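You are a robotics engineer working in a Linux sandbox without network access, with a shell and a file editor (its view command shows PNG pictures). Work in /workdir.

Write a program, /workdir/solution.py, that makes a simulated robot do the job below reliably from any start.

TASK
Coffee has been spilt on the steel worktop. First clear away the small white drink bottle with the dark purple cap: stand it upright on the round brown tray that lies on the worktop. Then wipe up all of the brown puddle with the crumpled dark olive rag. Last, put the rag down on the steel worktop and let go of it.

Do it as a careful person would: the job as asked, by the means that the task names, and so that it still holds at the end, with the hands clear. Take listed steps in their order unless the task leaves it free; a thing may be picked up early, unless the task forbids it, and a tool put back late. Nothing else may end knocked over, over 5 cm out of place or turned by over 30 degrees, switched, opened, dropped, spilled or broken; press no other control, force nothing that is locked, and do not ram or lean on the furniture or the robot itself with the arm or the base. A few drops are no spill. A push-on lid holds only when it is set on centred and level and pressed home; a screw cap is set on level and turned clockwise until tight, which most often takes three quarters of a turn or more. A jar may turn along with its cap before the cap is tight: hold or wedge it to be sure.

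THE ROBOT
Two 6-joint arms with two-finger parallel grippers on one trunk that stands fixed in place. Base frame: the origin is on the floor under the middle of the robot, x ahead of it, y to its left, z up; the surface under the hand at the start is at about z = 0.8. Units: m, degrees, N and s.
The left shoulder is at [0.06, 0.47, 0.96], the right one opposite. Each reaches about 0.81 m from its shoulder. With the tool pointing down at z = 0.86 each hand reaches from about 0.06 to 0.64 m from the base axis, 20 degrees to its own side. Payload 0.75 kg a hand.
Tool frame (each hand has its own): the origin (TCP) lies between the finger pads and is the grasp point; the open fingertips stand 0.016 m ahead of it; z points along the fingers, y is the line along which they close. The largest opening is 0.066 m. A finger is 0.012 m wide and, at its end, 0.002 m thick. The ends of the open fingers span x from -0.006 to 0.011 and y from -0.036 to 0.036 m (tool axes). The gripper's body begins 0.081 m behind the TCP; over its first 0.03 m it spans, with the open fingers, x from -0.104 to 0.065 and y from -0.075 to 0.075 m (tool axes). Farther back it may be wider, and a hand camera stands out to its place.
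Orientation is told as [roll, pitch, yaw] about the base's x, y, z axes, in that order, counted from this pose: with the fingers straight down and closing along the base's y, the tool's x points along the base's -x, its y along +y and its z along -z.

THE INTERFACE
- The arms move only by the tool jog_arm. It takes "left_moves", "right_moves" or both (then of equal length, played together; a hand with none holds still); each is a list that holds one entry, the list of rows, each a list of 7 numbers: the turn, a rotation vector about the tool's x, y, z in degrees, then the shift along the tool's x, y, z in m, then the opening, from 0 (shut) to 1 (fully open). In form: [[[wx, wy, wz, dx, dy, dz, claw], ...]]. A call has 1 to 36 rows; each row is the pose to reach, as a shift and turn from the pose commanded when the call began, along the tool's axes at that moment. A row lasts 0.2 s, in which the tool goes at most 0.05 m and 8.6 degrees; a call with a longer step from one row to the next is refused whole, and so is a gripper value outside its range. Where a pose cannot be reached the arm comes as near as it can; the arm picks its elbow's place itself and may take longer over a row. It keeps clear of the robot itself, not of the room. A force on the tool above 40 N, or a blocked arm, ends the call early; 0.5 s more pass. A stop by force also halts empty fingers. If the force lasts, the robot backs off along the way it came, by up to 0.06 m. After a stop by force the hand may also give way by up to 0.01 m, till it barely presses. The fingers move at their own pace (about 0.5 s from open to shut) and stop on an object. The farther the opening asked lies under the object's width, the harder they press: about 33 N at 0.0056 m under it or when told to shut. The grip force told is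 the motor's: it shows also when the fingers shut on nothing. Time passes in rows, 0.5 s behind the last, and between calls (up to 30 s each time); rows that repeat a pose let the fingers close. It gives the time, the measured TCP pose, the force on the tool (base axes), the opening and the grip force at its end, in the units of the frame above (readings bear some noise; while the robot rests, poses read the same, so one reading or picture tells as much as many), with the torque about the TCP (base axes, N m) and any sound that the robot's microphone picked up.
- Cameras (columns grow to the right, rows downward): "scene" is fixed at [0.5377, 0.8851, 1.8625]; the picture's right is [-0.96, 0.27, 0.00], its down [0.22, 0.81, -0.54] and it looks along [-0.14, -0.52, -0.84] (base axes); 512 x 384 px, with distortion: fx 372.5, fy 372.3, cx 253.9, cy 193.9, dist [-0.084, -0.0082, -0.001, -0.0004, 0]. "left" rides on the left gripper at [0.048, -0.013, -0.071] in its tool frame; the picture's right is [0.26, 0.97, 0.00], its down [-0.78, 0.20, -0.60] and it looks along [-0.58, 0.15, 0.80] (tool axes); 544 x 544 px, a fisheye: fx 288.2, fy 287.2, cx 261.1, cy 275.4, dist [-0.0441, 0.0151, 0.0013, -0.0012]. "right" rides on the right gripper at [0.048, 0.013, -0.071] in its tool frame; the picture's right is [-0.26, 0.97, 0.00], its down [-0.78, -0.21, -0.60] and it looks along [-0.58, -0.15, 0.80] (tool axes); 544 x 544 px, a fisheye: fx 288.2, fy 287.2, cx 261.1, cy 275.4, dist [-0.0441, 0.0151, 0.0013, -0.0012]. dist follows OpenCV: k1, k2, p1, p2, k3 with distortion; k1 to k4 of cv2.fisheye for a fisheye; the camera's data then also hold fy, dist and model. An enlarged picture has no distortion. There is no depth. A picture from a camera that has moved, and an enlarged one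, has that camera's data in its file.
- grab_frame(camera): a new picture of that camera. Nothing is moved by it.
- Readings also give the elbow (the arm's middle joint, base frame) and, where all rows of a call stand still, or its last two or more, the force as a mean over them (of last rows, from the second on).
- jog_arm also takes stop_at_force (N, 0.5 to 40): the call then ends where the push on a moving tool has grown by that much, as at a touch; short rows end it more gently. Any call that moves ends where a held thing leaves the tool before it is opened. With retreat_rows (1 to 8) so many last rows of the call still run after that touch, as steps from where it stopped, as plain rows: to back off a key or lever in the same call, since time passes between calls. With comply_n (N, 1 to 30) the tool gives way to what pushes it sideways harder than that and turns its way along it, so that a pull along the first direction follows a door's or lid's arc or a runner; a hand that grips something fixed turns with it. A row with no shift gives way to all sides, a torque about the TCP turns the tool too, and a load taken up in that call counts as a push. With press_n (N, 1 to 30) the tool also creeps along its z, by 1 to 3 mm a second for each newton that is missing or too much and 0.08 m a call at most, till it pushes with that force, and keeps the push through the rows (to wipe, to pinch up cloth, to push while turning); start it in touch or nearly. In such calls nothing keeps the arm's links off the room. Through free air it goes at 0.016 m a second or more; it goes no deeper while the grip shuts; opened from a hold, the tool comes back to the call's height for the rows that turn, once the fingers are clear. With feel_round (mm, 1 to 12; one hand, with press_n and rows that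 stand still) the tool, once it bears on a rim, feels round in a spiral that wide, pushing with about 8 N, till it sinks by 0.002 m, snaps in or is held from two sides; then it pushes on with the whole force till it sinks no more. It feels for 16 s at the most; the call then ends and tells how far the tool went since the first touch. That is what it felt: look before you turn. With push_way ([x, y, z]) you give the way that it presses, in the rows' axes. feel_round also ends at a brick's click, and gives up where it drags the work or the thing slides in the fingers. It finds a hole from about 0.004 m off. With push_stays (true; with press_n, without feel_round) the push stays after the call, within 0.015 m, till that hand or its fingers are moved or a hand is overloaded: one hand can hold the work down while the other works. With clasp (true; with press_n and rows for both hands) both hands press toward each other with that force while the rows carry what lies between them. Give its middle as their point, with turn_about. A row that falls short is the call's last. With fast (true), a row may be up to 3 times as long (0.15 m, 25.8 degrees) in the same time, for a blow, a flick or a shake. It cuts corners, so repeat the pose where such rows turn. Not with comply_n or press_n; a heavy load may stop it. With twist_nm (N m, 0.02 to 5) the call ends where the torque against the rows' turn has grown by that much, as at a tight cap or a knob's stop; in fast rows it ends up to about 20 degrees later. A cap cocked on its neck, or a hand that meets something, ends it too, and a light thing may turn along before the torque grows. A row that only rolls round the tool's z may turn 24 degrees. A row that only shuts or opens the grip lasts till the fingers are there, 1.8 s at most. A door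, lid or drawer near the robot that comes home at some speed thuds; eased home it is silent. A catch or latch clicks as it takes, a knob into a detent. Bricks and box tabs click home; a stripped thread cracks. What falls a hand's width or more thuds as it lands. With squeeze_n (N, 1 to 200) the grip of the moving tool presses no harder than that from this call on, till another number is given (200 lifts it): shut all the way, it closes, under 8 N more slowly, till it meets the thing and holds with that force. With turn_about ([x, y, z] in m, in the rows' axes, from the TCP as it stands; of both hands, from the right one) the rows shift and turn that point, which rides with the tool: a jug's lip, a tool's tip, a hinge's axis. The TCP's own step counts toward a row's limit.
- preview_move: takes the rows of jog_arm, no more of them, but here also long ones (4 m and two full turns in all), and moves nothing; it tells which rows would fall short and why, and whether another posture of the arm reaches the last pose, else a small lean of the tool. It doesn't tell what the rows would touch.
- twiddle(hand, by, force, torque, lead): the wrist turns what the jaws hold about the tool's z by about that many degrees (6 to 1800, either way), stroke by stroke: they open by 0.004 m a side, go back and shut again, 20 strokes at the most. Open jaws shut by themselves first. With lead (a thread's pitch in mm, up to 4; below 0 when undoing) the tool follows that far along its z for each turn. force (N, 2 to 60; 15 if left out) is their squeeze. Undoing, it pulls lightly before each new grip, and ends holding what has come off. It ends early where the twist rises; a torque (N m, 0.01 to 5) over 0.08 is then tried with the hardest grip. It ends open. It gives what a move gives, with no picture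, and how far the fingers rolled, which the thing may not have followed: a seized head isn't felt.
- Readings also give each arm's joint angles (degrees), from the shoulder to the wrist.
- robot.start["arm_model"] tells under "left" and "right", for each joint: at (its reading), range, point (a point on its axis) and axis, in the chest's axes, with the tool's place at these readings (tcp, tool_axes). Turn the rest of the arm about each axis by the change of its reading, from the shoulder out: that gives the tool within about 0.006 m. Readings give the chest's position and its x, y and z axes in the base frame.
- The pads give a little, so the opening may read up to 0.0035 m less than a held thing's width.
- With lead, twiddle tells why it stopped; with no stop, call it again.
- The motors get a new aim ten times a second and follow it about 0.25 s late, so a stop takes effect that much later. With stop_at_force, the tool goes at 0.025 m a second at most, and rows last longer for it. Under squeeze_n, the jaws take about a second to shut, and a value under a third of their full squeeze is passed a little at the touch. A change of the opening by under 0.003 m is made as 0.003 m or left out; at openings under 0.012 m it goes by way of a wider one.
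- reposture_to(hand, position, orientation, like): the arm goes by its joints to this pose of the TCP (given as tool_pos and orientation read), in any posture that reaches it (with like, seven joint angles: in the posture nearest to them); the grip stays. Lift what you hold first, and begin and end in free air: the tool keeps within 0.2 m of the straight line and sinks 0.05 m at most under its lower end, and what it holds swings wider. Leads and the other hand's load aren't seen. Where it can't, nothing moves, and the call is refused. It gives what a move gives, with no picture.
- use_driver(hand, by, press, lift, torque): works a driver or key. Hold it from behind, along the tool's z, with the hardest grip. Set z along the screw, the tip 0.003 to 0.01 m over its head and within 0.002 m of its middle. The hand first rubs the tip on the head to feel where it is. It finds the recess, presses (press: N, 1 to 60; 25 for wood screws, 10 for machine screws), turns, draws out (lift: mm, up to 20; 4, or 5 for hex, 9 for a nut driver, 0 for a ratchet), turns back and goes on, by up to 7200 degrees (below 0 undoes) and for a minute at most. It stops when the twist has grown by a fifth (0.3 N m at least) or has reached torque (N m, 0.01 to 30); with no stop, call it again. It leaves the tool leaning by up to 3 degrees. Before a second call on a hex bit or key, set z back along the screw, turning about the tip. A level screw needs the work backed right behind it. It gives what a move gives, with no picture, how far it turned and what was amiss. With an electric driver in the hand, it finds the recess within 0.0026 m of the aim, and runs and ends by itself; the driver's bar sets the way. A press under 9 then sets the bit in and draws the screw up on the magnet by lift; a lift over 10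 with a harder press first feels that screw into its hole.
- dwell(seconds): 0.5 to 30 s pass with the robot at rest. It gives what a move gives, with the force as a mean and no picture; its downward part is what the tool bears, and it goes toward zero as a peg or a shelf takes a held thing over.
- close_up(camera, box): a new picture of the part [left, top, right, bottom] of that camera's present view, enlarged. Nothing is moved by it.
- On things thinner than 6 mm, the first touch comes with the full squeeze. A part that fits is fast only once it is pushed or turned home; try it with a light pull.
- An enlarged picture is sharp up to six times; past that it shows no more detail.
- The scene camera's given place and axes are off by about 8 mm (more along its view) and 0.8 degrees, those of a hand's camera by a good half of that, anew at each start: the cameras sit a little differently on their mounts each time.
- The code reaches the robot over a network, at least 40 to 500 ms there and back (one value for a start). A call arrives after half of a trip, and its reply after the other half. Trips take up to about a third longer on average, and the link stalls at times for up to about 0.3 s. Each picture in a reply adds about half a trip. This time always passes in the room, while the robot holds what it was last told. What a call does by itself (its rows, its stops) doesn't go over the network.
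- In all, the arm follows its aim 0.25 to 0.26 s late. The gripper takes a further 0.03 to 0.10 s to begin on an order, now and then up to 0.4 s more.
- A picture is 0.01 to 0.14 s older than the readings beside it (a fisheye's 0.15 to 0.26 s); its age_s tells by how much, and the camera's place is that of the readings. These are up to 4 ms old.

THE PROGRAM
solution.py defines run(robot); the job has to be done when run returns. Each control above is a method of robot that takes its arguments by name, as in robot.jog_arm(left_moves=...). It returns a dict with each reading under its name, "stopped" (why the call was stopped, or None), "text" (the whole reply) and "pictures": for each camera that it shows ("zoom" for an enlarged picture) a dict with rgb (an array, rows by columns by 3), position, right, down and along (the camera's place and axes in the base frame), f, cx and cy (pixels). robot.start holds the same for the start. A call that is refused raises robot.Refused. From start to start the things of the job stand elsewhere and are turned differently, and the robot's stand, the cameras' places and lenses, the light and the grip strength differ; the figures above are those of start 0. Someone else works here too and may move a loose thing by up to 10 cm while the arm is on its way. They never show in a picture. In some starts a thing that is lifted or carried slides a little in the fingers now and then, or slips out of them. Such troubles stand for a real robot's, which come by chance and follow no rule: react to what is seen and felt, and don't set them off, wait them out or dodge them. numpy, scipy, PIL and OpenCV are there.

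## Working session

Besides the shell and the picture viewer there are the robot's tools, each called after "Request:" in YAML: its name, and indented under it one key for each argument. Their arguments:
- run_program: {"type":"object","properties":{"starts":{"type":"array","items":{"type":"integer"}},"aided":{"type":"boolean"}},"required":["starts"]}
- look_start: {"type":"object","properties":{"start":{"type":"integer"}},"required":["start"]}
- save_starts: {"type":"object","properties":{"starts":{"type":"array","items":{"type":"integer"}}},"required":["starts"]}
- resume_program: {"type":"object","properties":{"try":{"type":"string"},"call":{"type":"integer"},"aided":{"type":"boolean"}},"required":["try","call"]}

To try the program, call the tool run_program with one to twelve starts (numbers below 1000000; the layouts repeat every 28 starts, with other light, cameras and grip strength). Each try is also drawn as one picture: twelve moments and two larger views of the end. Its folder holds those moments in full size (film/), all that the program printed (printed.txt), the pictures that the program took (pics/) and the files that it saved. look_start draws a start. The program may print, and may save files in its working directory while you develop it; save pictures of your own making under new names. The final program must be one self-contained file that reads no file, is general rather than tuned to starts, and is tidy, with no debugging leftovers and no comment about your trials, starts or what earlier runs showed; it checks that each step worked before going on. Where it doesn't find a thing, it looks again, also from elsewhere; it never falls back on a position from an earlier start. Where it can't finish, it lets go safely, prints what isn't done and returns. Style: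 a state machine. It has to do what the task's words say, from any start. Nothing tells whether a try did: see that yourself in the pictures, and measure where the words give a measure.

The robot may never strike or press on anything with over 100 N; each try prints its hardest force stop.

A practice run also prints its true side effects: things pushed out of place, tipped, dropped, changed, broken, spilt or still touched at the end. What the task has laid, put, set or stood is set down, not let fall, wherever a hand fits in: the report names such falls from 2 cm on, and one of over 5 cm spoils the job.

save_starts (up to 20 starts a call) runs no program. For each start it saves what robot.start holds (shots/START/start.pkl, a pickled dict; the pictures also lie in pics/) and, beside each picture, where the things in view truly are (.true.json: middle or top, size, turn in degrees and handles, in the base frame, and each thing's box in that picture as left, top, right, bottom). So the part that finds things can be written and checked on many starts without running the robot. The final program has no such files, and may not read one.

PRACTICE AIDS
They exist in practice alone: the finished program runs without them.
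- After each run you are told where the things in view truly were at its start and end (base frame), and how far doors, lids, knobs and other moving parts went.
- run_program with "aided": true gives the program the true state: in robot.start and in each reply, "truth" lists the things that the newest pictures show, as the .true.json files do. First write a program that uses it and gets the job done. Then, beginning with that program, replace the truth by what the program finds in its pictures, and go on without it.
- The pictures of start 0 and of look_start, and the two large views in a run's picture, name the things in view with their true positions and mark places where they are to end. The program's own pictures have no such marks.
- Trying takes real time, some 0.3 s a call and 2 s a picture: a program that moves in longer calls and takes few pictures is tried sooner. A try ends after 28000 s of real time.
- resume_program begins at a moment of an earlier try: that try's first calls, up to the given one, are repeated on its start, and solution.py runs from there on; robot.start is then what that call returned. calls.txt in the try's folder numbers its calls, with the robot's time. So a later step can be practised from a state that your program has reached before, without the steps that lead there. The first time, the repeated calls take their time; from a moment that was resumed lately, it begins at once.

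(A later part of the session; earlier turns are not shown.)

```bash
cd /workdir; cat > show.py <<'E'
import pickle, json, numpy as np
s=pickle.load(open('shots/0/start.pkl','rb'))
for k,v in s.items():
    if k=='pictures':
        for c,p in v.items(): print(c,{a:(b if a!='rgb' else b.shape) for a,b in p.items()})
    else: print(k,repr(v))
for i in range(40):
    t=json.load(open(f'shots/{i}/pics/000_scene.true.json'))['things']
    s=pickle.load(open(f'shots/{i}/start.pkl','rb'))
    print(i, s['left_tool_pos'], s['right_tool_pos'], s['chest position'], s['pictures']['scene']['position'])
    for x in t:
        print('    ',x['name'],x.get('centre',x.get('top')),x.get('size'),x.get('yaw'),x.get('top_z'),x.get('lies_open'))
E
python3 show.py
```

```text
stopped None
text 'time_s: 0.0\nleft_tool_pos: [0.3348, 0.1167, 1.0231]\nleft_orientation: [0.6, 0.4, 0.0]\nleft_force: [-0.1, 0.6, 0.0]\nleft_ft_torque: [-0.08, -0.03, 0.01]\nleft_opening: 0.066\nleft_gripper_force: 0.1\nleft_joint angles: [52.1, 18.2, 0.0, 72.6, 0.0, 90.1, 52.1]\nleft_elbow: [0.152, 0.3512, 1.2261]\nright_tool_pos: [0.2625, -0.1239, 1.0817]\nright_orientation: [-0.5, 0.3, 0.0]\nright_force: [-0.3, 0.5, 0.3]\nright_ft_torque: [0.02, -0.02, 0.01]\nright_opening: 0.066\nright_gripper_force: 0.0\nright_joint angles: [59.7, 8.9, 0.0, 74.6, 0.0, 97.2, 59.6]\nright_elbow: [0.1129, -0.3791, 1.2469]\nchest position: [-0.0001, -0.0, 0.96]\nchest axes: [[1.0, -0.0002, 0.0], [0.0002, 1.0, 0.0], [0.0, 0.0, 1.0]]'
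time_s 0.0
left_tool_pos [0.3348, 0.1167, 1.0231]
left_orientation [0.6, 0.4, 0.0]
left_force [-0.1, 0.6, 0.0]
left_ft_torque [-0.08, -0.03, 0.01]
left_opening 0.066
left_gripper_force 0.1
left_joint angles [52.1, 18.2, 0.0, 72.6, 0.0, 90.1, 52.1]
left_elbow [0.152, 0.3512, 1.2261]
right_tool_pos [0.2625, -0.1239, 1.0817]
right_orientation [-0.5, 0.3, 0.0]
right_force [-0.3, 0.5, 0.3]
right_ft_torque [0.02, -0.02, 0.01]
right_opening 0.066
right_gripper_force 0.0
right_joint angles [59.7, 8.9, 0.0, 74.6, 0.0, 97.2, 59.6]
right_elbow [0.1129, -0.3791, 1.2469]
chest position [-0.0001, -0.0, 0.96]
chest axes [[1.0, -0.0002, 0.0], [0.0002, 1.0, 0.0], [0.0, 0.0, 1.0]]
scene {'position': array([0.5377, 0.8851, 1.8625]), 'right': array([-0.9639,  0.2662,  0.    ]), 'down': array([ 0.2238,  0.8105, -0.5413]), 'along': array([-0.1441, -0.5218, -0.8408]), 'f': 372.5, 'cx': 253.9, 'cy': 193.9, 'fy': 372.3, 'dist': array([-0.084 , -0.0082, -0.001 , -0.0004,  0.    ]), 'model': 'radial', 'age_s': 0.032, 'rgb': (384, 512, 3)}
right {'position': array([ 0.2143, -0.1118,  1.1531]), 'right': array([ 0.2565,  0.9665, -0.0106]), 'down': array([ 0.7784, -0.2   ,  0.5951]), 'along': array([ 0.5729, -0.1609, -0.8036]), 'f': 288.2, 'cx': 261.1, 'cy': 275.4, 'fy': 287.2, 'dist': array([-0.0441,  0.0151,  0.0013, -0.0012]), 'model': 'fisheye', 'age_s': 0.176, 'rgb': (544, 544, 3)}
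left {'position': array([0.287 , 0.1031, 1.0934]), 'right': array([-0.2546,  0.967 ,  0.012 ]), 'down': array([0.78  , 0.198 , 0.5936]), 'along': array([ 0.5717,  0.1604, -0.8047]), 'f': 288.2, 'cx': 261.1, 'cy': 275.4, 'fy': 287.2, 'dist': array([-0.0441,  0.0151,  0.0013, -0.0012]), 'model': 'fisheye', 'age_s': 0.232, 'rgb': (544, 544, 3)}
arm_model {'left': {'at': [52.13, 18.17, 0.0, 72.56, -0.03, 90.05, 52.05], 'range': [[-175.0, 175.0], [-104.0, 70.0], [0.0, 0.0], [2.0, 178.0], [-175.0, 175.0], [-105.0, 126.0], [-175.0, 175.0]], 'point': [[0.06, 0.47, -0.0481], [0.06, 0.47, 0.0], [0.06, 0.47, 0.0], [0.1522, 0.3515, 0.2665], [0.2749, 0.1936, 0.2639], [0.3363, 0.1147, 0.2627], [0.3355, 0.1158, 0.1579]], 'axis': [[0.0, 0.0, -1.0], [0.7894, 0.6138, 0.0], [0.0, 0.0, 0.0], [0.7894, 0.6138, 0.0], [-0.6138, 0.7894, 0.0127], [0.7894, 0.6138, 0.0004], [0.008, -0.011, 0.9999]], 'slides': [False, False, False, False, False, False, False], 'tcp': [0.3348, 0.1169, 0.0629], 'tool_axes': [[-1.0, 0.0006, 0.0072], [0.0007, 0.9999, 0.011], [-0.0072, 0.011, -0.9999]]}, 'right': {'at': [59.68, 8.9, 0.0, 74.55, 0.03, 97.17, 59.62], 'range': [[-175.0, 175.0], [-104.0, 70.0], [0.0, 0.0], [2.0, 178.0], [-175.0, 175.0], [-105.0, 126.0], [-175.0, 175.0]], 'point': [[0.06, -0.47, -0.048], [0.06, -0.47, 0.0], [0.06, -0.47, 0.0], [0.1131, -0.3792, 0.2872], [0.2134, -0.2077, 0.31], [0.2636, -0.1219, 0.3214], [0.263, -0.1229, 0.2167]], 'axis': [[0.0, 0.0, 1.0], [-0.8632, 0.5049, 0.0], [0.0, 0.0, 0.0], [-0.8632, 0.5049, 0.0], [0.5016, 0.8576, 0.1141], [-0.8632, 0.5048, 0.0005], [-0.0059, -0.0091, -0.9999]], 'slides': [False, False, False, False, False, False, False], 'tcp': [0.2625, -0.1237, 0.1217], 'tool_axes': [[-1.0, -0.0003, 0.0051], [-0.0003, 1.0, -0.0091], [-0.0051, -0.0091, -0.9999]]}}
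0 [0.3348, 0.1167, 1.0231] [0.2625, -0.1239, 1.0817] [-0.0001, -0.0, 0.96] [0.5377 0.8851 1.8625]
     yoghurt drink bottle [0.405, -0.054, 0.893] [0.063, 0.062, 0.187] -156.0 None None
     serving tray [0.48, 0.18, 0.812] [0.357, 0.357, 0.024] -90.0 None None
     wiping rag [0.528, -0.125, 0.814] None None 0.843 0.31
     steel worktop [0.5, 0.2, 0.8] [1.1, 0.56] -90.0 None None
     bottle cap [0.405, -0.054, 0.98] [0.04, 0.039, 0.021] -156.0 None None
     saucer [0.521, 0.439, 0.81] [0.148, 0.148, 0.02] -90.0 None None
1 [0.3073, 0.1765, 1.0632] [0.3277, -0.1333, 1.0232] [0.0001, 0.0001, 0.9598] [0.7041 1.4022 1.7978]
     yoghurt drink bottle [0.442, -0.053, 0.893] [0.063, 0.062, 0.187] 101.0 None None
     serving tray [0.53, 0.18, 0.812] [0.357, 0.357, 0.024] -90.0 None None
     wiping rag [0.578, -0.125, 0.814] None None 0.843 0.31
     steel worktop [0.55, 0.2, 0.8] [1.1, 0.56] -90.0 None None
     bottle cap [0.442, -0.053, 0.98] [0.04, 0.039, 0.021] 101.0 None None
     bottle cap [0.736, -0.303, 0.949] [0.049, 0.049, 0.052] -110.0 None None
     ribbed glass [0.723, -0.233, 0.836] [0.066, 0.064, 0.072] -90.0 None None
2 [0.3158, 0.1603, 1.0771] [0.272, -0.1007, 1.073] [-0.0001, 0.0001, 0.9601] [0.8724 0.761  1.8438]
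     yoghurt drink bottle [0.415, -0.067, 0.893] [0.063, 0.062, 0.187] -88.0 None None
     serving tray [0.48, 0.18, 0.812] [0.357, 0.357, 0.024] -90.0 None None
     wiping rag [0.528, -0.125, 0.814] None None 0.843 0.31
     steel worktop [0.5, 0.2, 0.8] [1.1, 0.56] -90.0 None None
     bottle cap [0.415, -0.067, 0.98] [0.04, 0.039, 0.021] -88.0 None None
     scale power key [0.44, -0.412, 0.823] None None None None
     saucer [0.52, 0.439, 0.81] [0.148, 0.148, 0.02] -90.0 None None
3 [0.2715, 0.1022, 1.0747] [0.2632, -0.1212, 1.0971] [-0.0, -0.0001, 0.96] [ 0.9627 -0.6236  1.5196]
     yoghurt drink bottle [0.41, -0.052, 0.893] [0.063, 0.062, 0.187] -22.0 None None
     serving tray [0.48, 0.18, 0.812] [0.357, 0.357, 0.024] -90.0 None None
     wiping rag [0.528, -0.125, 0.814] None None 0.843 0.31
     steel worktop [0.5, 0.2, 0.8] [1.1, 0.56] -90.0 None None
     bottle cap [0.41, -0.052, 0.98] [0.04, 0.039, 0.021] -22.0 None None
     scale power key [0.44, -0.412, 0.823] None None None None
4 [0.3607, 0.2124, 1.063] [0.3294, -0.1292, 1.0232] [-0.0, 0.0, 0.9599] [ 0.5782 -0.5381  1.8121]
     yoghurt drink bottle [0.391, -0.045, 0.893] [0.063, 0.062, 0.187] -179.0 None None
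     serving tray [0.48, 0.18, 0.812] [0.357, 0.357, 0.024] -90.0 None None
     wiping rag [0.528, -0.125, 0.814] None None 0.843 0.31
     steel worktop [0.5, 0.2, 0.8] [1.1, 0.56] -90.0 None None
     bottle cap [0.391, -0.045, 0.98] [0.04, 0.039, 0.021] -179.0 None None
     scale power key [0.44, -0.412, 0.823] None None None None
     saucer [0.52, 0.439, 0.81] [0.148, 0.148, 0.02] -90.0 None None
     mint sprig [0.673, -0.233, 0.837] [0.042, 0.041, 0.057] -90.0 None None
     bottle cap [0.686, -0.303, 0.949] [0.049, 0.049, 0.052] -110.0 None None
     ribbed glass [0.673, -0.233, 0.836] [0.066, 0.064, 0.072] -90.0 None None
     bar spoon [0.736, -0.175, 0.959] [0.023, 0.016, 0.303] 132.0 None None
     steel muddler [0.719, -0.204, 0.883] [0.028, 0.028, 0.166] -90.0 None None
     squeeze bottle [0.686, -0.303, 0.869] [0.056, 0.056, 0.138] -110.0 None None
     bottle cap [0.664, -0.396, 1.034] [0.036, 0.035, 0.016] -98.0 None None
     bar scale [0.506, -0.472, 0.815] [0.184, 0.138, 0.03] -82.0 None None
     coconut milk bottle [0.664, -0.396, 0.919] [0.081, 0.081, 0.239] -98.0 None None
5 [0.306, 0.1787, 1.0869] [0.2723, -0.1002, 1.073] [0.0, -0.0001, 0.96] [ 1.1572 -0.0115  1.8465]
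     yoghurt drink bottle [0.45, -0.052, 0.893] [0.063, 0.062, 0.187] 164.0 None None
     serving tray [0.53, 0.18, 0.812] [0.357, 0.357, 0.024] -90.0 None None
     wiping rag [0.578, -0.125, 0.814] None None 0.843 0.31
     steel worktop [0.55, 0.2, 0.8] [1.1, 0.56] -90.0 None None
     bottle cap [0.45, -0.052, 0.98] [0.04, 0.039, 0.021] 164.0 None None
6 [0.3233, 0.1455, 1.0238] [0.3296, -0.1294, 1.0234] [-0.0, 0.0001, 0.9599] [ 0.7582 -0.7296  1.5405]
     yoghurt drink bottle [0.459, -0.048, 0.893] [0.063, 0.062, 0.187] -82.0 None None
     serving tray [0.53, 0.18, 0.812] [0.357, 0.357, 0.024] -90.0 None None
     wiping rag [0.578, -0.125, 0.814] None None 0.843 0.31
     steel worktop [0.55, 0.2, 0.8] [1.1, 0.56] -90.0 None None
     bottle cap [0.459, -0.048, 0.98] [0.04, 0.039, 0.021] -82.0 None None
     scale power key [0.49, -0.412, 0.823] None None None None
     saucer [0.57, 0.439, 0.81] [0.148, 0.148, 0.02] -90.0 None None
7 [0.2751, 0.0927, 1.0642] [0.325, -0.1409, 1.0235] [-0.0, -0.0, 0.9601] [0.8659 0.9476 1.6916]
     yoghurt drink bottle [0.414, -0.075, 0.893] [0.063, 0.062, 0.187] 85.0 None None
     serving tray [0.48, 0.18, 0.812] [0.357, 0.357, 0.024] -90.0 None None
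     wiping rag [0.528, -0.125, 0.814] None None 0.843 0.31
     steel worktop [0.5, 0.2, 0.8] [1.1, 0.56] -90.0 None None
     bottle cap [0.414, -0.075, 0.98] [0.04, 0.039, 0.021] 85.0 None None
     scale power key [0.44, -0.412, 0.823] None None None None
     bottle cap [0.686, -0.303, 0.949] [0.049, 0.049, 0.052] -110.0 None None
     mint sprig [0.673, -0.233, 0.837] [0.042, 0.041, 0.057] -90.0 None None
     ribbed glass [0.673, -0.233, 0.836] [0.066, 0.064, 0.072] -90.0 None None
     bar spoon [0.736, -0.175, 0.959] [0.023, 0.016, 0.303] 132.0 None None
     bottle cap [0.664, -0.396, 1.034] [0.036, 0.035, 0.016] -98.0 None None
     steel muddler [0.719, -0.204, 0.883] [0.028, 0.028, 0.166] -90.0 None None
     squeeze bottle [0.686, -0.303, 0.869] [0.056, 0.056, 0.138] -110.0 None None
     bar scale [0.506, -0.472, 0.815] [0.184, 0.138, 0.03] -82.0 None None
     coconut milk bottle [0.664, -0.396, 0.919] [0.081, 0.081, 0.239] -98.0 None None
8 [0.3184, 0.1552, 1.0238] [0.3239, -0.1439, 1.0236] [-0.0002, 0.0001, 0.9599] [1.3094 0.2182 1.7305]
     yoghurt drink bottle [0.447, -0.059, 0.893] [0.063, 0.062, 0.187] -178.0 None None
     serving tray [0.53, 0.18, 0.812] [0.357, 0.357, 0.024] -90.0 None None
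     wiping rag [0.578, -0.125, 0.814] None None 0.843 0.31
     steel worktop [0.55, 0.2, 0.8] [1.1, 0.56] -90.0 None None
     bottle cap [0.447, -0.059, 0.98] [0.04, 0.039, 0.021] -178.0 None None
     scale power key [0.49, -0.412, 0.823] None None None None
     saucer [0.57, 0.439, 0.81] [0.148, 0.148, 0.02] -90.0 None None
     bottle cap [0.736, -0.303, 0.949] [0.049, 0.049, 0.052] -110.0 None None
     mint sprig [0.723, -0.233, 0.837] [0.042, 0.041, 0.057] -90.0 None None
9 [0.3146, 0.1641, 1.0849] [0.2686, -0.1095, 1.0898] [-0.0001, 0.0, 0.96] [0.6559 1.3427 1.879 ]
     yoghurt drink bottle [0.407, -0.045, 0.893] [0.063, 0.062, 0.187] 5.0 None None
     serving tray [0.48, 0.18, 0.812] [0.357, 0.357, 0.024] -90.0 None None
     wiping rag [0.528, -0.125, 0.814] None None 0.843 0.31
     steel worktop [0.5, 0.2, 0.8] [1.1, 0.56] -90.0 None None
     bottle cap [0.407, -0.045, 0.98] [0.04, 0.039, 0.021] 5.0 None None
     scale power key [0.44, -0.412, 0.823] None None None None
     saucer [0.52, 0.439, 0.81] [0.148, 0.148, 0.02] -90.0 None None
10 [0.2691, 0.1088, 1.0786] [0.3231, -0.1444, 1.0231] [0.0002, -0.0002, 0.96] [0.4301 1.0759 2.1643]
     yoghurt drink bottle [0.414, -0.082, 0.893] [0.063, 0.062, 0.187] 84.0 None None
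     serving tray [0.459, 0.157, 0.812] [0.357, 0.357, 0.024] -90.0 None None
     wiping rag [0.528, -0.125, 0.814] None None 0.843 0.31
     steel worktop [0.5, 0.2, 0.8] [1.1, 0.56] -90.0 None None
     bottle cap [0.414, -0.082, 0.98] [0.04, 0.039, 0.021] 84.0 None None
     scale power key [0.44, -0.412, 0.823] None None None None
     bottle cap [0.686, -0.303, 0.949] [0.049, 0.049, 0.052] -110.0 None None
     mint sprig [0.673, -0.233, 0.837] [0.042, 0.041, 0.057] -90.0 None None
     ribbed glass [0.673, -0.233, 0.836] [0.066, 0.064, 0.072] -90.0 None None
     bar spoon [0.736, -0.175, 0.959] [0.023, 0.016, 0.303] 132.0 None None
     bottle cap [0.664, -0.396, 1.034] [0.036, 0.035, 0.016] -98.0 None None
     steel muddler [0.719, -0.204, 0.883] [0.028, 0.028, 0.166] -90.0 None None
     squeeze bottle [0.686, -0.303, 0.869] [0.056, 0.056, 0.138] -110.0 None None
     bar scale [0.506, -0.472, 0.815] [0.184, 0.138, 0.03] -82.0 None None
     coconut milk bottle [0.664, -0.396, 0.919] [0.081, 0.081, 0.239] -98.0 None None
11 [0.3749, 0.1857, 1.0232] [0.2751, -0.0931, 1.0949] [-0.0001, -0.0001, 0.9601] [ 0.6879 -0.5018  1.7708]
     yoghurt drink bottle [0.41, -0.009, 0.893] [0.063, 0.062, 0.187] -103.0 None None
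     serving tray [0.48, 0.23, 0.812] [0.357, 0.357, 0.024] -90.0 None None
     wiping rag [0.528, -0.075, 0.814] None None 0.843 0.31
     steel worktop [0.5, 0.25, 0.8] [1.1, 0.56] -90.0 None None
     bottle cap [0.41, -0.009, 0.98] [0.04, 0.039, 0.021] -103.0 None None
     saucer [0.521, 0.489, 0.81] [0.148, 0.148, 0.02] -90.0 None None
12 [0.309, 0.1733, 1.1026] [0.2838, -0.0569, 1.0495] [-0.0, -0.0001, 0.9602] [ 0.8833 -0.3963  1.7754]
     yoghurt drink bottle [0.415, -0.061, 0.893] [0.063, 0.062, 0.187] 83.0 None None
     serving tray [0.48, 0.23, 0.812] [0.357, 0.357, 0.024] -90.0 None None
     wiping rag [0.528, -0.075, 0.814] None None 0.843 0.31
     steel worktop [0.5, 0.25, 0.8] [1.1, 0.56] -90.0 None None
     bottle cap [0.415, -0.061, 0.98] [0.04, 0.039, 0.021] 84.0 None None
     scale power key [0.44, -0.362, 0.823] None None None None
13 [0.3512, 0.2272, 1.0241] [0.3541, -0.6827, 1.0158] [-0.0, -0.0002, 0.96] [ 0.3207 -0.9536  1.6616]
     yoghurt drink bottle [0.455, -0.012, 0.893] [0.063, 0.062, 0.187] 85.0 None None
     serving tray [0.53, 0.23, 0.812] [0.357, 0.357, 0.024] -90.0 None None
     wiping rag [0.578, -0.075, 0.814] None None 0.843 0.31
     steel worktop [0.55, 0.25, 0.8] [1.1, 0.56] -90.0 None None
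     bottle cap [0.455, -0.012, 0.98] [0.04, 0.039, 0.021] 85.0 None None
     tumbler [0.5, -0.87, 0.846] [0.08, 0.078, 0.092] -90.0 None None
     bottle cap [0.698, -0.618, 1.034] [0.036, 0.035, 0.016] -145.0 None None
     lemon juice bottle [0.698, -0.618, 0.919] [0.081, 0.081, 0.239] -145.0 None None
     bar scale [0.556, -0.422, 0.815] [0.184, 0.138, 0.03] -82.0 None None
     scale power key [0.49, -0.363, 0.823] None None None None
     saucer [0.571, 0.489, 0.81] [0.148, 0.148, 0.02] -90.0 None None
     blood orange syrup bottle [0.678, -0.44, 0.957] [0.078, 0.077, 0.315] 20.0 None None
     bottle cap [0.678, -0.44, 1.106] [0.032, 0.031, 0.024] 20.0 None None
14 [0.3133, 0.166, 1.0729] [0.3318, -0.1238, 1.0227] [0.0, -0.0, 0.96] [1.2252 0.4346 1.7458]
     yoghurt drink bottle [0.409, -0.004, 0.893] [0.063, 0.062, 0.187] 71.0 None None
     serving tray [0.48, 0.23, 0.812] [0.357, 0.357, 0.024] -90.0 None None
     wiping rag [0.528, -0.075, 0.814] None None 0.843 0.31
     steel worktop [0.5, 0.25, 0.8] [1.1, 0.56] -90.0 None None
     bottle cap [0.409, -0.004, 0.98] [0.04, 0.039, 0.021] 71.0 None None
     scale power key [0.44, -0.362, 0.823] None None None None
     bottle cap [0.686, -0.253, 0.949] [0.049, 0.049, 0.052] -110.0 None None
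< truncated lines 173-315 >
... [0.3128, 0.1671, 1.0788] [0.278, -0.0821, 1.0747] [-0.0, 0.0002, 0.96] [ 1.0922 -0.2155  1.7541]
     yoghurt drink bottle [0.398, 0.003, 0.893] [0.063, 0.062, 0.187] 91.0 None None
     serving tray [0.48, 0.23, 0.812] [0.357, 0.357, 0.024] -90.0 None None
     wiping rag [0.528, -0.075, 0.814] None None 0.843 0.31
     steel worktop [0.5, 0.25, 0.8] [1.1, 0.56] -90.0 None None
     bottle cap [0.398, 0.003, 0.98] [0.04, 0.039, 0.021] 91.0 None None
     scale power key [0.44, -0.363, 0.823] None None None None
27 [0.3189, 0.1545, 1.0237] [0.2841, -0.0575, 1.079] [-0.0001, 0.0001, 0.96] [0.9311 0.8576 1.7767]
     yoghurt drink bottle [0.413, -0.038, 0.893] [0.063, 0.062, 0.187] 96.0 None None
     serving tray [0.474, 0.216, 0.812] [0.357, 0.357, 0.024] 87.0 None None
     wiping rag [0.528, -0.075, 0.814] None None 0.843 0.31
     steel worktop [0.5, 0.25, 0.8] [1.1, 0.56] -90.0 None None
     bottle cap [0.413, -0.038, 0.98] [0.04, 0.039, 0.021] 96.0 None None
     scale power key [0.44, -0.363, 0.823] None None None None
28 [0.3702, 0.1956, 1.0234] [0.3186, -0.1549, 1.0847] [0.0001, 0.0001, 0.9598] [0.88   1.0152 1.6024]
     yoghurt drink bottle [0.405, -0.054, 0.893] [0.063, 0.062, 0.187] -156.0 None None
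     serving tray [0.48, 0.18, 0.812] [0.357, 0.357, 0.024] -90.0 None None
     wiping rag [0.528, -0.125, 0.814] None None 0.843 0.31
     steel worktop [0.5, 0.2, 0.8] [1.1, 0.56] -90.0 None None
     bottle cap [0.405, -0.054, 0.98] [0.04, 0.039, 0.021] -155.0 None None
     saucer [0.52, 0.439, 0.81] [0.148, 0.148, 0.02] -90.0 None None
     bottle cap [0.686, -0.303, 0.949] [0.049, 0.049, 0.052] -110.0 None None
     bottle cap [0.664, -0.396, 1.034] [0.036, 0.035, 0.016] -98.0 None None
     mint sprig [0.673, -0.233, 0.837] [0.042, 0.041, 0.057] -90.0 None None
     bar spoon [0.736, -0.175, 0.959] [0.023, 0.016, 0.303] 132.0 None None
     ribbed glass [0.673, -0.233, 0.836] [0.066, 0.064, 0.072] -90.0 None None
     steel muddler [0.719, -0.204, 0.883] [0.028, 0.028, 0.166] -90.0 None None
29 [0.3623, 0.209, 1.0241] [0.3225, -0.1452, 1.0233] [0.0001, -0.0, 0.9599] [ 1.2414 -0.2601  1.6587]
     yoghurt drink bottle [0.442, -0.053, 0.893] [0.063, 0.062, 0.187] 101.0 None None
     serving tray [0.53, 0.18, 0.812] [0.357, 0.357, 0.024] -90.0 None None
     wiping rag [0.578, -0.125, 0.814] None None 0.843 0.31
     steel worktop [0.55, 0.2, 0.8] [1.1, 0.56] -90.0 None None
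     bottle cap [0.442, -0.053, 0.98] [0.04, 0.039, 0.021] 101.0 None None
     scale power key [0.49, -0.412, 0.823] None None None None
     saucer [0.57, 0.439, 0.81] [0.148, 0.148, 0.02] -90.0 None None
     bottle cap [0.736, -0.303, 0.949] [0.049, 0.049, 0.052] -110.0 None None
     mint sprig [0.723, -0.233, 0.837] [0.042, 0.041, 0.057] -90.0 None None
     bar scale [0.556, -0.472, 0.815] [0.184, 0.138, 0.03] -82.0 None None
30 [0.3346, 0.1151, 1.0228] [0.3192, -0.1544, 1.0451] [-0.0, 0.0, 0.9601] [ 0.8132 -0.6549  1.5946]
     yoghurt drink bottle [0.415, -0.067, 0.893] [0.063, 0.062, 0.187] -88.0 None None
     serving tray [0.48, 0.18, 0.812] [0.357, 0.357, 0.024] -90.0 None None
     wiping rag [0.528, -0.125, 0.814] None None 0.843 0.31
     steel worktop [0.5, 0.2, 0.8] [1.1, 0.56] -90.0 None None
     bottle cap [0.415, -0.067, 0.98] [0.04, 0.039, 0.021] -88.0 None None
     scale power key [0.44, -0.413, 0.823] None None None None
     bottle cap [0.686, -0.303, 0.949] [0.049, 0.049, 0.052] -110.0 None None
     mint sprig [0.673, -0.233, 0.837] [0.042, 0.041, 0.057] -90.0 None None
     bottle cap [0.664, -0.396, 1.034] [0.036, 0.035, 0.016] -98.0 None None
     ribbed glass [0.673, -0.233, 0.836] [0.066, 0.064, 0.072] -90.0 None None
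     saucer [0.521, 0.439, 0.81] [0.148, 0.148, 0.02] -90.0 None None
     bar spoon [0.736, -0.175, 0.959] [0.023, 0.016, 0.303] 132.0 None None
     steel muddler [0.719, -0.204, 0.883] [0.028, 0.028, 0.166] -90.0 None None
     squeeze bottle [0.686, -0.303, 0.869] [0.056, 0.056, 0.138] -110.0 None None
     bar scale [0.506, -0.472, 0.815] [0.184, 0.138, 0.03] -82.0 None None
     coconut milk bottle [0.664, -0.396, 0.919] [0.081, 0.081, 0.239] -98.0 None None
31 [0.3617, 0.2103, 1.0575] [0.3361, -0.1111, 1.0486] [0.0001, -0.0001, 0.9599] [ 0.8881 -0.2829  1.882 ]
     yoghurt drink bottle [0.41, -0.052, 0.893] [0.063, 0.062, 0.187] -22.0 None None
     serving tray [0.48, 0.18, 0.812] [0.357, 0.357, 0.024] -90.0 None None
     wiping rag [0.528, -0.125, 0.814] None None 0.843 0.31
     steel worktop [0.5, 0.2, 0.8] [1.1, 0.56] -90.0 None None
     bottle cap [0.41, -0.052, 0.98] [0.04, 0.039, 0.021] -22.0 None None
     saucer [0.52, 0.439, 0.81] [0.148, 0.148, 0.02] -90.0 None None
     scale power key [0.44, -0.412, 0.823] None None None None
     bottle cap [0.686, -0.303, 0.949] [0.049, 0.049, 0.052] -110.0 None None
     mint sprig [0.673, -0.233, 0.837] [0.042, 0.041, 0.057] -90.0 None None
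     bar spoon [0.736, -0.175, 0.959] [0.023, 0.016, 0.303] 132.0 None None
     ribbed glass [0.673, -0.233, 0.836] [0.066, 0.064, 0.072] -90.0 None None
     steel muddler [0.719, -0.204, 0.883] [0.028, 0.028, 0.166] -90.0 None None
     squeeze bottle [0.686, -0.303, 0.869] [0.056, 0.056, 0.138] -110.0 None None
     long muddler [0.772, -0.179, 0.977] [0.035, 0.035, 0.338] -90.0 None None
     bar spoon [0.772, -0.106, 0.958] [0.023, 0.012, 0.303] -8.0 None None
32 [0.2735, 0.0983, 1.0962] [0.3207, -0.1507, 1.0239] [0.0001, 0.0001, 0.9602] [1.3411 0.3009 1.6173]
     yoghurt drink bottle [0.391, -0.045, 0.893] [0.063, 0.062, 0.187] -179.0 None None
     serving tray [0.48, 0.18, 0.812] [0.357, 0.357, 0.024] -90.0 None None
     wiping rag [0.528, -0.125, 0.814] None None 0.843 0.31
     steel worktop [0.5, 0.2, 0.8] [1.1, 0.56] -90.0 None None
     bottle cap [0.391, -0.045, 0.98] [0.04, 0.039, 0.021] -179.0 None None
     scale power key [0.44, -0.412, 0.823] None None None None
     bottle cap [0.686, -0.303, 0.949] [0.049, 0.049, 0.052] -110.0 None None
     mint sprig [0.673, -0.233, 0.837] [0.042, 0.041, 0.057] -90.0 None None
     ribbed glass [0.673, -0.233, 0.836] [0.066, 0.064, 0.072] -90.0 None None
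     bottle cap [0.664, -0.396, 1.034] [0.036, 0.035, 0.016] -98.0 None None
     bar spoon [0.736, -0.175, 0.959] [0.023, 0.016, 0.303] 132.0 None None
     steel muddler [0.719, -0.204, 0.883] [0.028, 0.028, 0.166] -90.0 None None
     bar scale [0.506, -0.472, 0.815] [0.184, 0.138, 0.03] -82.0 None None
     squeeze bottle [0.686, -0.303, 0.869] [0.056, 0.056, 0.138] -110.0 None None
     coconut milk bottle [0.664, -0.396, 0.919] [0.081, 0.081, 0.239] -98.0 None None
33 [0.3705, 0.1938, 1.0233] [0.3321, -0.7098, 1.0103] [0.0001, -0.0001, 0.9598] [ 0.2727 -0.8204  1.8462]
     yoghurt drink bottle [0.45, -0.052, 0.893] [0.063, 0.062, 0.187] 164.0 None None
     serving tray [0.53, 0.18, 0.812] [0.357, 0.357, 0.024] -90.0 None None
     wiping rag [0.578, -0.125, 0.814] None None 0.843 0.31
     steel worktop [0.55, 0.2, 0.8] [1.1, 0.56] -90.0 None None
     bottle cap [0.45, -0.052, 0.98] [0.04, 0.039, 0.021] 164.0 None None
     tumbler [0.5, -0.92, 0.846] [0.08, 0.078, 0.092] -90.0 None None
     bottle cap [0.698, -0.668, 1.034] [0.036, 0.035, 0.016] -145.0 None None
     bar scale [0.556, -0.472, 0.815] [0.184, 0.138, 0.03] -82.0 None None
     saucer [0.571, 0.439, 0.81] [0.148, 0.148, 0.02] -90.0 None None
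     lemon juice bottle [0.698, -0.668, 0.919] [0.081, 0.081, 0.239] -145.0 None None
     scale power key [0.49, -0.413, 0.823] None None None None
     blood orange syrup bottle [0.678, -0.49, 0.957] [0.078, 0.077, 0.315] 20.0 None None
     bottle cap [0.678, -0.49, 1.106] [0.032, 0.031, 0.024] 20.0 None None
34 [0.2636, 0.1224, 1.0938] [0.3731, -0.1895, 1.0233] [-0.0, 0.0001, 0.96] [0.9862 0.7896 1.7872]
     yoghurt drink bottle [0.459, -0.048, 0.893] [0.063, 0.062, 0.187] -82.0 None None
     serving tray [0.53, 0.18, 0.812] [0.357, 0.357, 0.024] -90.0 None None
     wiping rag [0.578, -0.125, 0.814] None None 0.843 0.31
     steel worktop [0.55, 0.2, 0.8] [1.1, 0.56] -90.0 None None
     bottle cap [0.459, -0.048, 0.98] [0.04, 0.039, 0.021] -82.0 None None
     scale power key [0.49, -0.412, 0.823] None None None None
     bottle cap [0.736, -0.303, 0.949] [0.049, 0.049, 0.052] -110.0 None None
     bar scale [0.556, -0.472, 0.815] [0.184, 0.138, 0.03] -82.0 None None
     mint sprig [0.723, -0.233, 0.837] [0.042, 0.041, 0.057] -90.0 None None
     bottle cap [0.714, -0.396, 1.034] [0.036, 0.035, 0.016] -98.0 None None
     ribbed glass [0.723, -0.233, 0.836] [0.066, 0.064, 0.072] -90.0 None None
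     squeeze bottle [0.736, -0.303, 0.869] [0.056, 0.056, 0.138] -110.0 None None
     coconut milk bottle [0.714, -0.396, 0.919] [0.081, 0.081, 0.239] -98.0 None None
     steel muddler [0.769, -0.204, 0.883] [0.028, 0.028, 0.166] -90.0 None None
     bar spoon [0.786, -0.175, 0.959] [0.023, 0.016, 0.303] 132.0 None None
     scale tare key [0.509, -0.547, 0.823] None None None None
35 [0.3207, 0.1505, 1.0237] [0.3332, -0.1202, 1.0233] [0.0001, -0.0001, 0.9601] [0.7737 0.793  1.8676]
     yoghurt drink bottle [0.414, -0.075, 0.893] [0.063, 0.062, 0.187] 85.0 None None
     serving tray [0.48, 0.18, 0.812] [0.357, 0.357, 0.024] -90.0 None None
     wiping rag [0.528, -0.125, 0.814] None None 0.843 0.31
     steel worktop [0.5, 0.2, 0.8] [1.1, 0.56] -90.0 None None
     bottle cap [0.414, -0.075, 0.98] [0.04, 0.039, 0.021] 85.0 None None
     scale power key [0.44, -0.412, 0.823] None None None None
     mint sprig [0.673, -0.233, 0.837] [0.042, 0.041, 0.057] -90.0 None None
     bottle cap [0.686, -0.303, 0.949] [0.049, 0.049, 0.052] -110.0 None None
     saucer [0.52, 0.439, 0.81] [0.148, 0.148, 0.02] -90.0 None None
     ribbed glass [0.673, -0.233, 0.836] [0.066, 0.064, 0.072] -90.0 None None
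     bar spoon [0.736, -0.175, 0.959] [0.023, 0.016, 0.303] 132.0 None None
     steel muddler [0.719, -0.204, 0.883] [0.028, 0.028, 0.166] -90.0 None None
     squeeze bottle [0.686, -0.303, 0.869] [0.056, 0.056, 0.138] -110.0 None None
     bottle cap [0.664, -0.396, 1.034] [0.036, 0.035, 0.016] -98.0 None None
     bar scale [0.506, -0.472, 0.815] [0.184, 0.138, 0.03] -82.0 None None
     long muddler [0.772, -0.179, 0.977] [0.035, 0.035, 0.338] -90.0 None None
36 [0.3198, 0.1521, 1.0237] [0.3239, -0.1441, 1.0234] [-0.0001, 0.0, 0.96] [0.9304 0.7759 1.8295]
     yoghurt drink bottle [0.447, -0.059, 0.893] [0.063, 0.062, 0.187] -178.0 None None
     serving tray [0.53, 0.18, 0.812] [0.357, 0.357, 0.024] -90.0 None None
     wiping rag [0.578, -0.125, 0.814] None None 0.843 0.31
     steel worktop [0.55, 0.2, 0.8] [1.1, 0.56] -90.0 None None
     bottle cap [0.447, -0.059, 0.98] [0.04, 0.039, 0.021] -178.0 None None
     scale power key [0.49, -0.413, 0.823] None None None None
     saucer [0.571, 0.439, 0.81] [0.148, 0.148, 0.02] -90.0 None None
     bottle cap [0.736, -0.303, 0.949] [0.049, 0.049, 0.052] -110.0 None None
     mint sprig [0.723, -0.233, 0.837] [0.042, 0.041, 0.057] -90.0 None None
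37 [0.3205, 0.1513, 1.0237] [0.333, -0.1196, 1.0463] [-0.0, 0.0, 0.9601] [0.355  1.1704 1.5382]
     yoghurt drink bottle [0.407, -0.045, 0.893] [0.063, 0.062, 0.187] 5.0 None None
     serving tray [0.48, 0.18, 0.812] [0.357, 0.357, 0.024] -90.0 None None
     wiping rag [0.528, -0.125, 0.814] None None 0.843 0.31
     steel worktop [0.5, 0.2, 0.8] [1.1, 0.56] -90.0 None None
     bottle cap [0.407, -0.045, 0.98] [0.04, 0.039, 0.021] 5.0 None None
     scale power key [0.44, -0.412, 0.823] None None None None
     bottle cap [0.686, -0.303, 0.949] [0.049, 0.049, 0.052] -110.0 None None
     mint sprig [0.673, -0.233, 0.837] [0.042, 0.041, 0.057] -90.0 None None
     ribbed glass [0.673, -0.233, 0.836] [0.066, 0.064, 0.072] -90.0 None None
     bar spoon [0.736, -0.175, 0.959] [0.023, 0.016, 0.303] 132.0 None None
     saucer [0.52, 0.439, 0.81] [0.148, 0.148, 0.02] -90.0 None None
     steel muddler [0.719, -0.204, 0.883] [0.028, 0.028, 0.166] -90.0 None None
     bottle cap [0.664, -0.396, 1.034] [0.036, 0.035, 0.016] -98.0 None None
     squeeze bottle [0.686, -0.303, 0.869] [0.056, 0.056, 0.138] -110.0 None None
     long muddler [0.772, -0.179, 0.977] [0.035, 0.035, 0.338] -90.0 None None
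     bar spoon [0.772, -0.106, 0.958] [0.023, 0.012, 0.303] -8.0 None None
38 [0.3729, 0.19, 1.0238] [0.3675, -0.1998, 1.0235] [0.0, -0.0, 0.96] [1.0018 0.6761 1.8175]
     yoghurt drink bottle [0.414, -0.082, 0.893] [0.063, 0.062, 0.187] 84.0 None None
     serving tray [0.459, 0.157, 0.812] [0.357, 0.357, 0.024] -90.0 None None
     wiping rag [0.528, -0.125, 0.814] None None 0.843 0.31
     steel worktop [0.5, 0.2, 0.8] [1.1, 0.56] -90.0 None None
     bottle cap [0.414, -0.082, 0.98] [0.04, 0.039, 0.021] 84.0 None None
     scale power key [0.44, -0.413, 0.823] None None None None
     bottle cap [0.686, -0.303, 0.949] [0.049, 0.049, 0.052] -110.0 None None
     bottle cap [0.664, -0.396, 1.034] [0.036, 0.035, 0.016] -98.0 None None
     mint sprig [0.673, -0.233, 0.837] [0.042, 0.041, 0.057] -90.0 None None
     saucer [0.521, 0.439, 0.81] [0.148, 0.148, 0.02] -90.0 None None
     ribbed glass [0.673, -0.233, 0.836] [0.066, 0.064, 0.072] -90.0 None None
     bar scale [0.506, -0.472, 0.815] [0.184, 0.138, 0.03] -82.0 None None
     squeeze bottle [0.686, -0.303, 0.869] [0.056, 0.056, 0.138] -110.0 None None
     coconut milk bottle [0.664, -0.396, 0.919] [0.081, 0.081, 0.239] -98.0 None None
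     bar spoon [0.736, -0.175, 0.959] [0.023, 0.016, 0.303] 132.0 None None
     steel muddler [0.719, -0.204, 0.883] [0.028, 0.028, 0.166] -90.0 None None
39 [0.3555, 0.221, 1.0749] [0.3382, -0.1067, 1.0493] [0.0001, -0.0, 0.9603] [0.7206 0.9688 1.7895]
     yoghurt drink bottle [0.41, -0.009, 0.893] [0.063, 0.062, 0.187] -103.0 None None
     serving tray [0.48, 0.23, 0.812] [0.357, 0.357, 0.024] -90.0 None None
     wiping rag [0.528, -0.075, 0.814] None None 0.843 0.31
     steel worktop [0.5, 0.25, 0.8] [1.1, 0.56] -90.0 None None
     bottle cap [0.41, -0.009, 0.98] [0.04, 0.039, 0.021] -103.0 None None
     scale power key [0.44, -0.362, 0.823] None None None None
     bottle cap [0.686, -0.253, 0.949] [0.049, 0.049, 0.052] -110.0 None None
     mint sprig [0.673, -0.183, 0.837] [0.042, 0.041, 0.057] -90.0 None None
     saucer [0.52, 0.489, 0.81] [0.148, 0.148, 0.02] -90.0 None None
     bottle cap [0.664, -0.346, 1.034] [0.036, 0.035, 0.016] -98.0 None None
     ribbed glass [0.673, -0.183, 0.836] [0.066, 0.064, 0.072] -90.0 None None
     bar spoon [0.736, -0.125, 0.959] [0.023, 0.016, 0.303] 132.0 None None
     steel muddler [0.719, -0.154, 0.883] [0.028, 0.028, 0.166] -90.0 None None
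     squeeze bottle [0.686, -0.253, 0.869] [0.056, 0.056, 0.138] -110.0 None None
     bar scale [0.506, -0.422, 0.815] [0.184, 0.138, 0.03] -82.0 None None
     coconut milk bottle [0.664, -0.346, 0.919] [0.081, 0.081, 0.239] -98.0 None None
```

```bash
cd /workdir; mkdir -p tmp; cat > show.py <<'E'
import pickle, json, numpy as np, cv2
for i in range(40):
    t=json.load(open(f'shots/{i}/pics/000_scene.true.json'))['things']
    s=pickle.load(open(f'shots/{i}/start.pkl','rb'))
    d={}
    for x in t: d.setdefault(x['name'],x)
    w=d['steel worktop']['top']
    print(i, 'W',w[:2],'B',d['yoghurt drink bottle']['centre'][:2],'T',d['serving tray']['centre'][:2],'R',d['wiping rag']['centre'][:2],'L',np.round(s['left_tool_pos'],2),'R',np.round(s['right_tool_pos'],2))
for cam,n,sz in (('scene',20,(400,300)),('right',20,(360,360))):
  for k in range(2):
    ims=[]
    for i in range(k*n,(k+1)*n):
        im=cv2.resize(cv2.imread(f'shots/{i}/pics/000_{cam}.png'),sz,interpolation=cv2.INTER_AREA)
        cv2.putText(im,str(i),(5,20),0,0.7,(0,255,0),2)
        ims.append(im)
    cv2.imwrite(f'tmp/{cam}{k}.png',np.vstack([np.hstack(ims[r*5:r*5+5]) for r in range(4)]))
E
python3 show.py
```

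```text
0 W [0.5, 0.2] B [0.405, -0.054] T [0.48, 0.18] R [0.528, -0.125] L [0.33 0.12 1.02] R [ 0.26 -0.12  1.08]
1 W [0.55, 0.2] B [0.442, -0.053] T [0.53, 0.18] R [0.578, -0.125] L [0.31 0.18 1.06] R [ 0.33 -0.13  1.02]
2 W [0.5, 0.2] B [0.415, -0.067] T [0.48, 0.18] R [0.528, -0.125] L [0.32 0.16 1.08] R [ 0.27 -0.1   1.07]
3 W [0.5, 0.2] B [0.41, -0.052] T [0.48, 0.18] R [0.528, -0.125] L [0.27 0.1  1.07] R [ 0.26 -0.12  1.1 ]
4 W [0.5, 0.2] B [0.391, -0.045] T [0.48, 0.18] R [0.528, -0.125] L [0.36 0.21 1.06] R [ 0.33 -0.13  1.02]
5 W [0.55, 0.2] B [0.45, -0.052] T [0.53, 0.18] R [0.578, -0.125] L [0.31 0.18 1.09] R [ 0.27 -0.1   1.07]
6 W [0.55, 0.2] B [0.459, -0.048] T [0.53, 0.18] R [0.578, -0.125] L [0.32 0.15 1.02] R [ 0.33 -0.13  1.02]
7 W [0.5, 0.2] B [0.414, -0.075] T [0.48, 0.18] R [0.528, -0.125] L [0.28 0.09 1.06] R [ 0.32 -0.14  1.02]
8 W [0.55, 0.2] B [0.447, -0.059] T [0.53, 0.18] R [0.578, -0.125] L [0.32 0.16 1.02] R [ 0.32 -0.14  1.02]
9 W [0.5, 0.2] B [0.407, -0.045] T [0.48, 0.18] R [0.528, -0.125] L [0.31 0.16 1.08] R [ 0.27 -0.11  1.09]
10 W [0.5, 0.2] B [0.414, -0.082] T [0.459, 0.157] R [0.528, -0.125] L [0.27 0.11 1.08] R [ 0.32 -0.14  1.02]
11 W [0.5, 0.25] B [0.41, -0.009] T [0.48, 0.23] R [0.528, -0.075] L [0.37 0.19 1.02] R [ 0.28 -0.09  1.09]
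12 W [0.5, 0.25] B [0.415, -0.061] T [0.48, 0.23] R [0.528, -0.075] L [0.31 0.17 1.1 ] R [ 0.28 -0.06  1.05]
13 W [0.55, 0.25] B [0.455, -0.012] T [0.53, 0.23] R [0.578, -0.075] L [0.35 0.23 1.02] R [ 0.35 -0.68  1.02]
14 W [0.5, 0.25] B [0.409, -0.004] T [0.48, 0.23] R [0.528, -0.075] L [0.31 0.17 1.07] R [ 0.33 -0.12  1.02]
15 W [0.5, 0.15] B [0.414, -0.124] T [0.48, 0.13] R [0.528, -0.175] L [0.34 0.12 1.02] R [ 0.37 -0.2   1.02]
16 W [0.55, 0.2] B [0.453, -0.073] T [0.565, 0.159] R [0.578, -0.125] L [0.27 0.11 1.07] R [ 0.32 -0.14  1.02]
17 W [0.55, 0.2] B [0.457, -0.051] T [0.53, 0.18] R [0.578, -0.125] L [0.31 0.17 1.08] R [ 0.33 -0.71  1.06]
18 W [0.55, 0.25] B [0.453, -0.013] T [0.53, 0.23] R [0.578, -0.075] L [0.36 0.21 1.04] R [ 0.34 -0.09  1.02]
19 W [0.5, 0.25] B [0.402, -0.01] T [0.48, 0.23] R [0.528, -0.075] L [0.32 0.16 1.06] R [ 0.28 -0.07  1.09]
20 W [0.5, 0.2] B [0.411, -0.049] T [0.48, 0.18] R [0.528, -0.125] L [0.31 0.17 1.07] R [ 0.32 -0.15  1.02]
21 W [0.55, 0.25] B [0.442, 0.002] T [0.53, 0.23] R [0.578, -0.075] L [0.29 0.2  1.13] R [ 0.34 -0.1   1.02]
22 W [0.55, 0.2] B [0.464, -0.062] T [0.53, 0.18] R [0.578, -0.125] L [0.33 0.14 1.02] R [ 0.32 -0.15  1.05]
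23 W [0.5, 0.15] B [0.395, -0.094] T [0.48, 0.13] R [0.528, -0.175] L [0.28 0.09 1.09] R [ 0.36 -0.22  1.05]
24 W [0.5, 0.2] B [0.416, -0.056] T [0.567, 0.174] R [0.528, -0.125] L [0.27 0.1  1.08] R [ 0.34 -0.1   1.02]
25 W [0.55, 0.2] B [0.435, -0.048] T [0.53, 0.18] R [0.578, -0.125] L [0.33 0.13 1.02] R [ 0.34 -0.11  1.05]
26 W [0.5, 0.25] B [0.398, 0.003] T [0.48, 0.23] R [0.528, -0.075] L [0.31 0.17 1.08] R [ 0.28 -0.08  1.07]
27 W [0.5, 0.25] B [0.413, -0.038] T [0.474, 0.216] R [0.528, -0.075] L [0.32 0.15 1.02] R [ 0.28 -0.06  1.08]
28 W [0.5, 0.2] B [0.405, -0.054] T [0.48, 0.18] R [0.528, -0.125] L [0.37 0.2  1.02] R [ 0.32 -0.15  1.08]
29 W [0.55, 0.2] B [0.442, -0.053] T [0.53, 0.18] R [0.578, -0.125] L [0.36 0.21 1.02] R [ 0.32 -0.15  1.02]
30 W [0.5, 0.2] B [0.415, -0.067] T [0.48, 0.18] R [0.528, -0.125] L [0.33 0.12 1.02] R [ 0.32 -0.15  1.05]
31 W [0.5, 0.2] B [0.41, -0.052] T [0.48, 0.18] R [0.528, -0.125] L [0.36 0.21 1.06] R [ 0.34 -0.11  1.05]
32 W [0.5, 0.2] B [0.391, -0.045] T [0.48, 0.18] R [0.528, -0.125] L [0.27 0.1  1.1 ] R [ 0.32 -0.15  1.02]
33 W [0.55, 0.2] B [0.45, -0.052] T [0.53, 0.18] R [0.578, -0.125] L [0.37 0.19 1.02] R [ 0.33 -0.71  1.01]
34 W [0.55, 0.2] B [0.459, -0.048] T [0.53, 0.18] R [0.578, -0.125] L [0.26 0.12 1.09] R [ 0.37 -0.19  1.02]
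35 W [0.5, 0.2] B [0.414, -0.075] T [0.48, 0.18] R [0.528, -0.125] L [0.32 0.15 1.02] R [ 0.33 -0.12  1.02]
36 W [0.55, 0.2] B [0.447, -0.059] T [0.53, 0.18] R [0.578, -0.125] L [0.32 0.15 1.02] R [ 0.32 -0.14  1.02]
37 W [0.5, 0.2] B [0.407, -0.045] T [0.48, 0.18] R [0.528, -0.125] L [0.32 0.15 1.02] R [ 0.33 -0.12  1.05]
38 W [0.5, 0.2] B [0.414, -0.082] T [0.459, 0.157] R [0.528, -0.125] L [0.37 0.19 1.02] R [ 0.37 -0.2   1.02]
39 W [0.5, 0.25] B [0.41, -0.009] T [0.48, 0.23] R [0.528, -0.075] L [0.36 0.22 1.07] R [ 0.34 -0.11  1.05]
```

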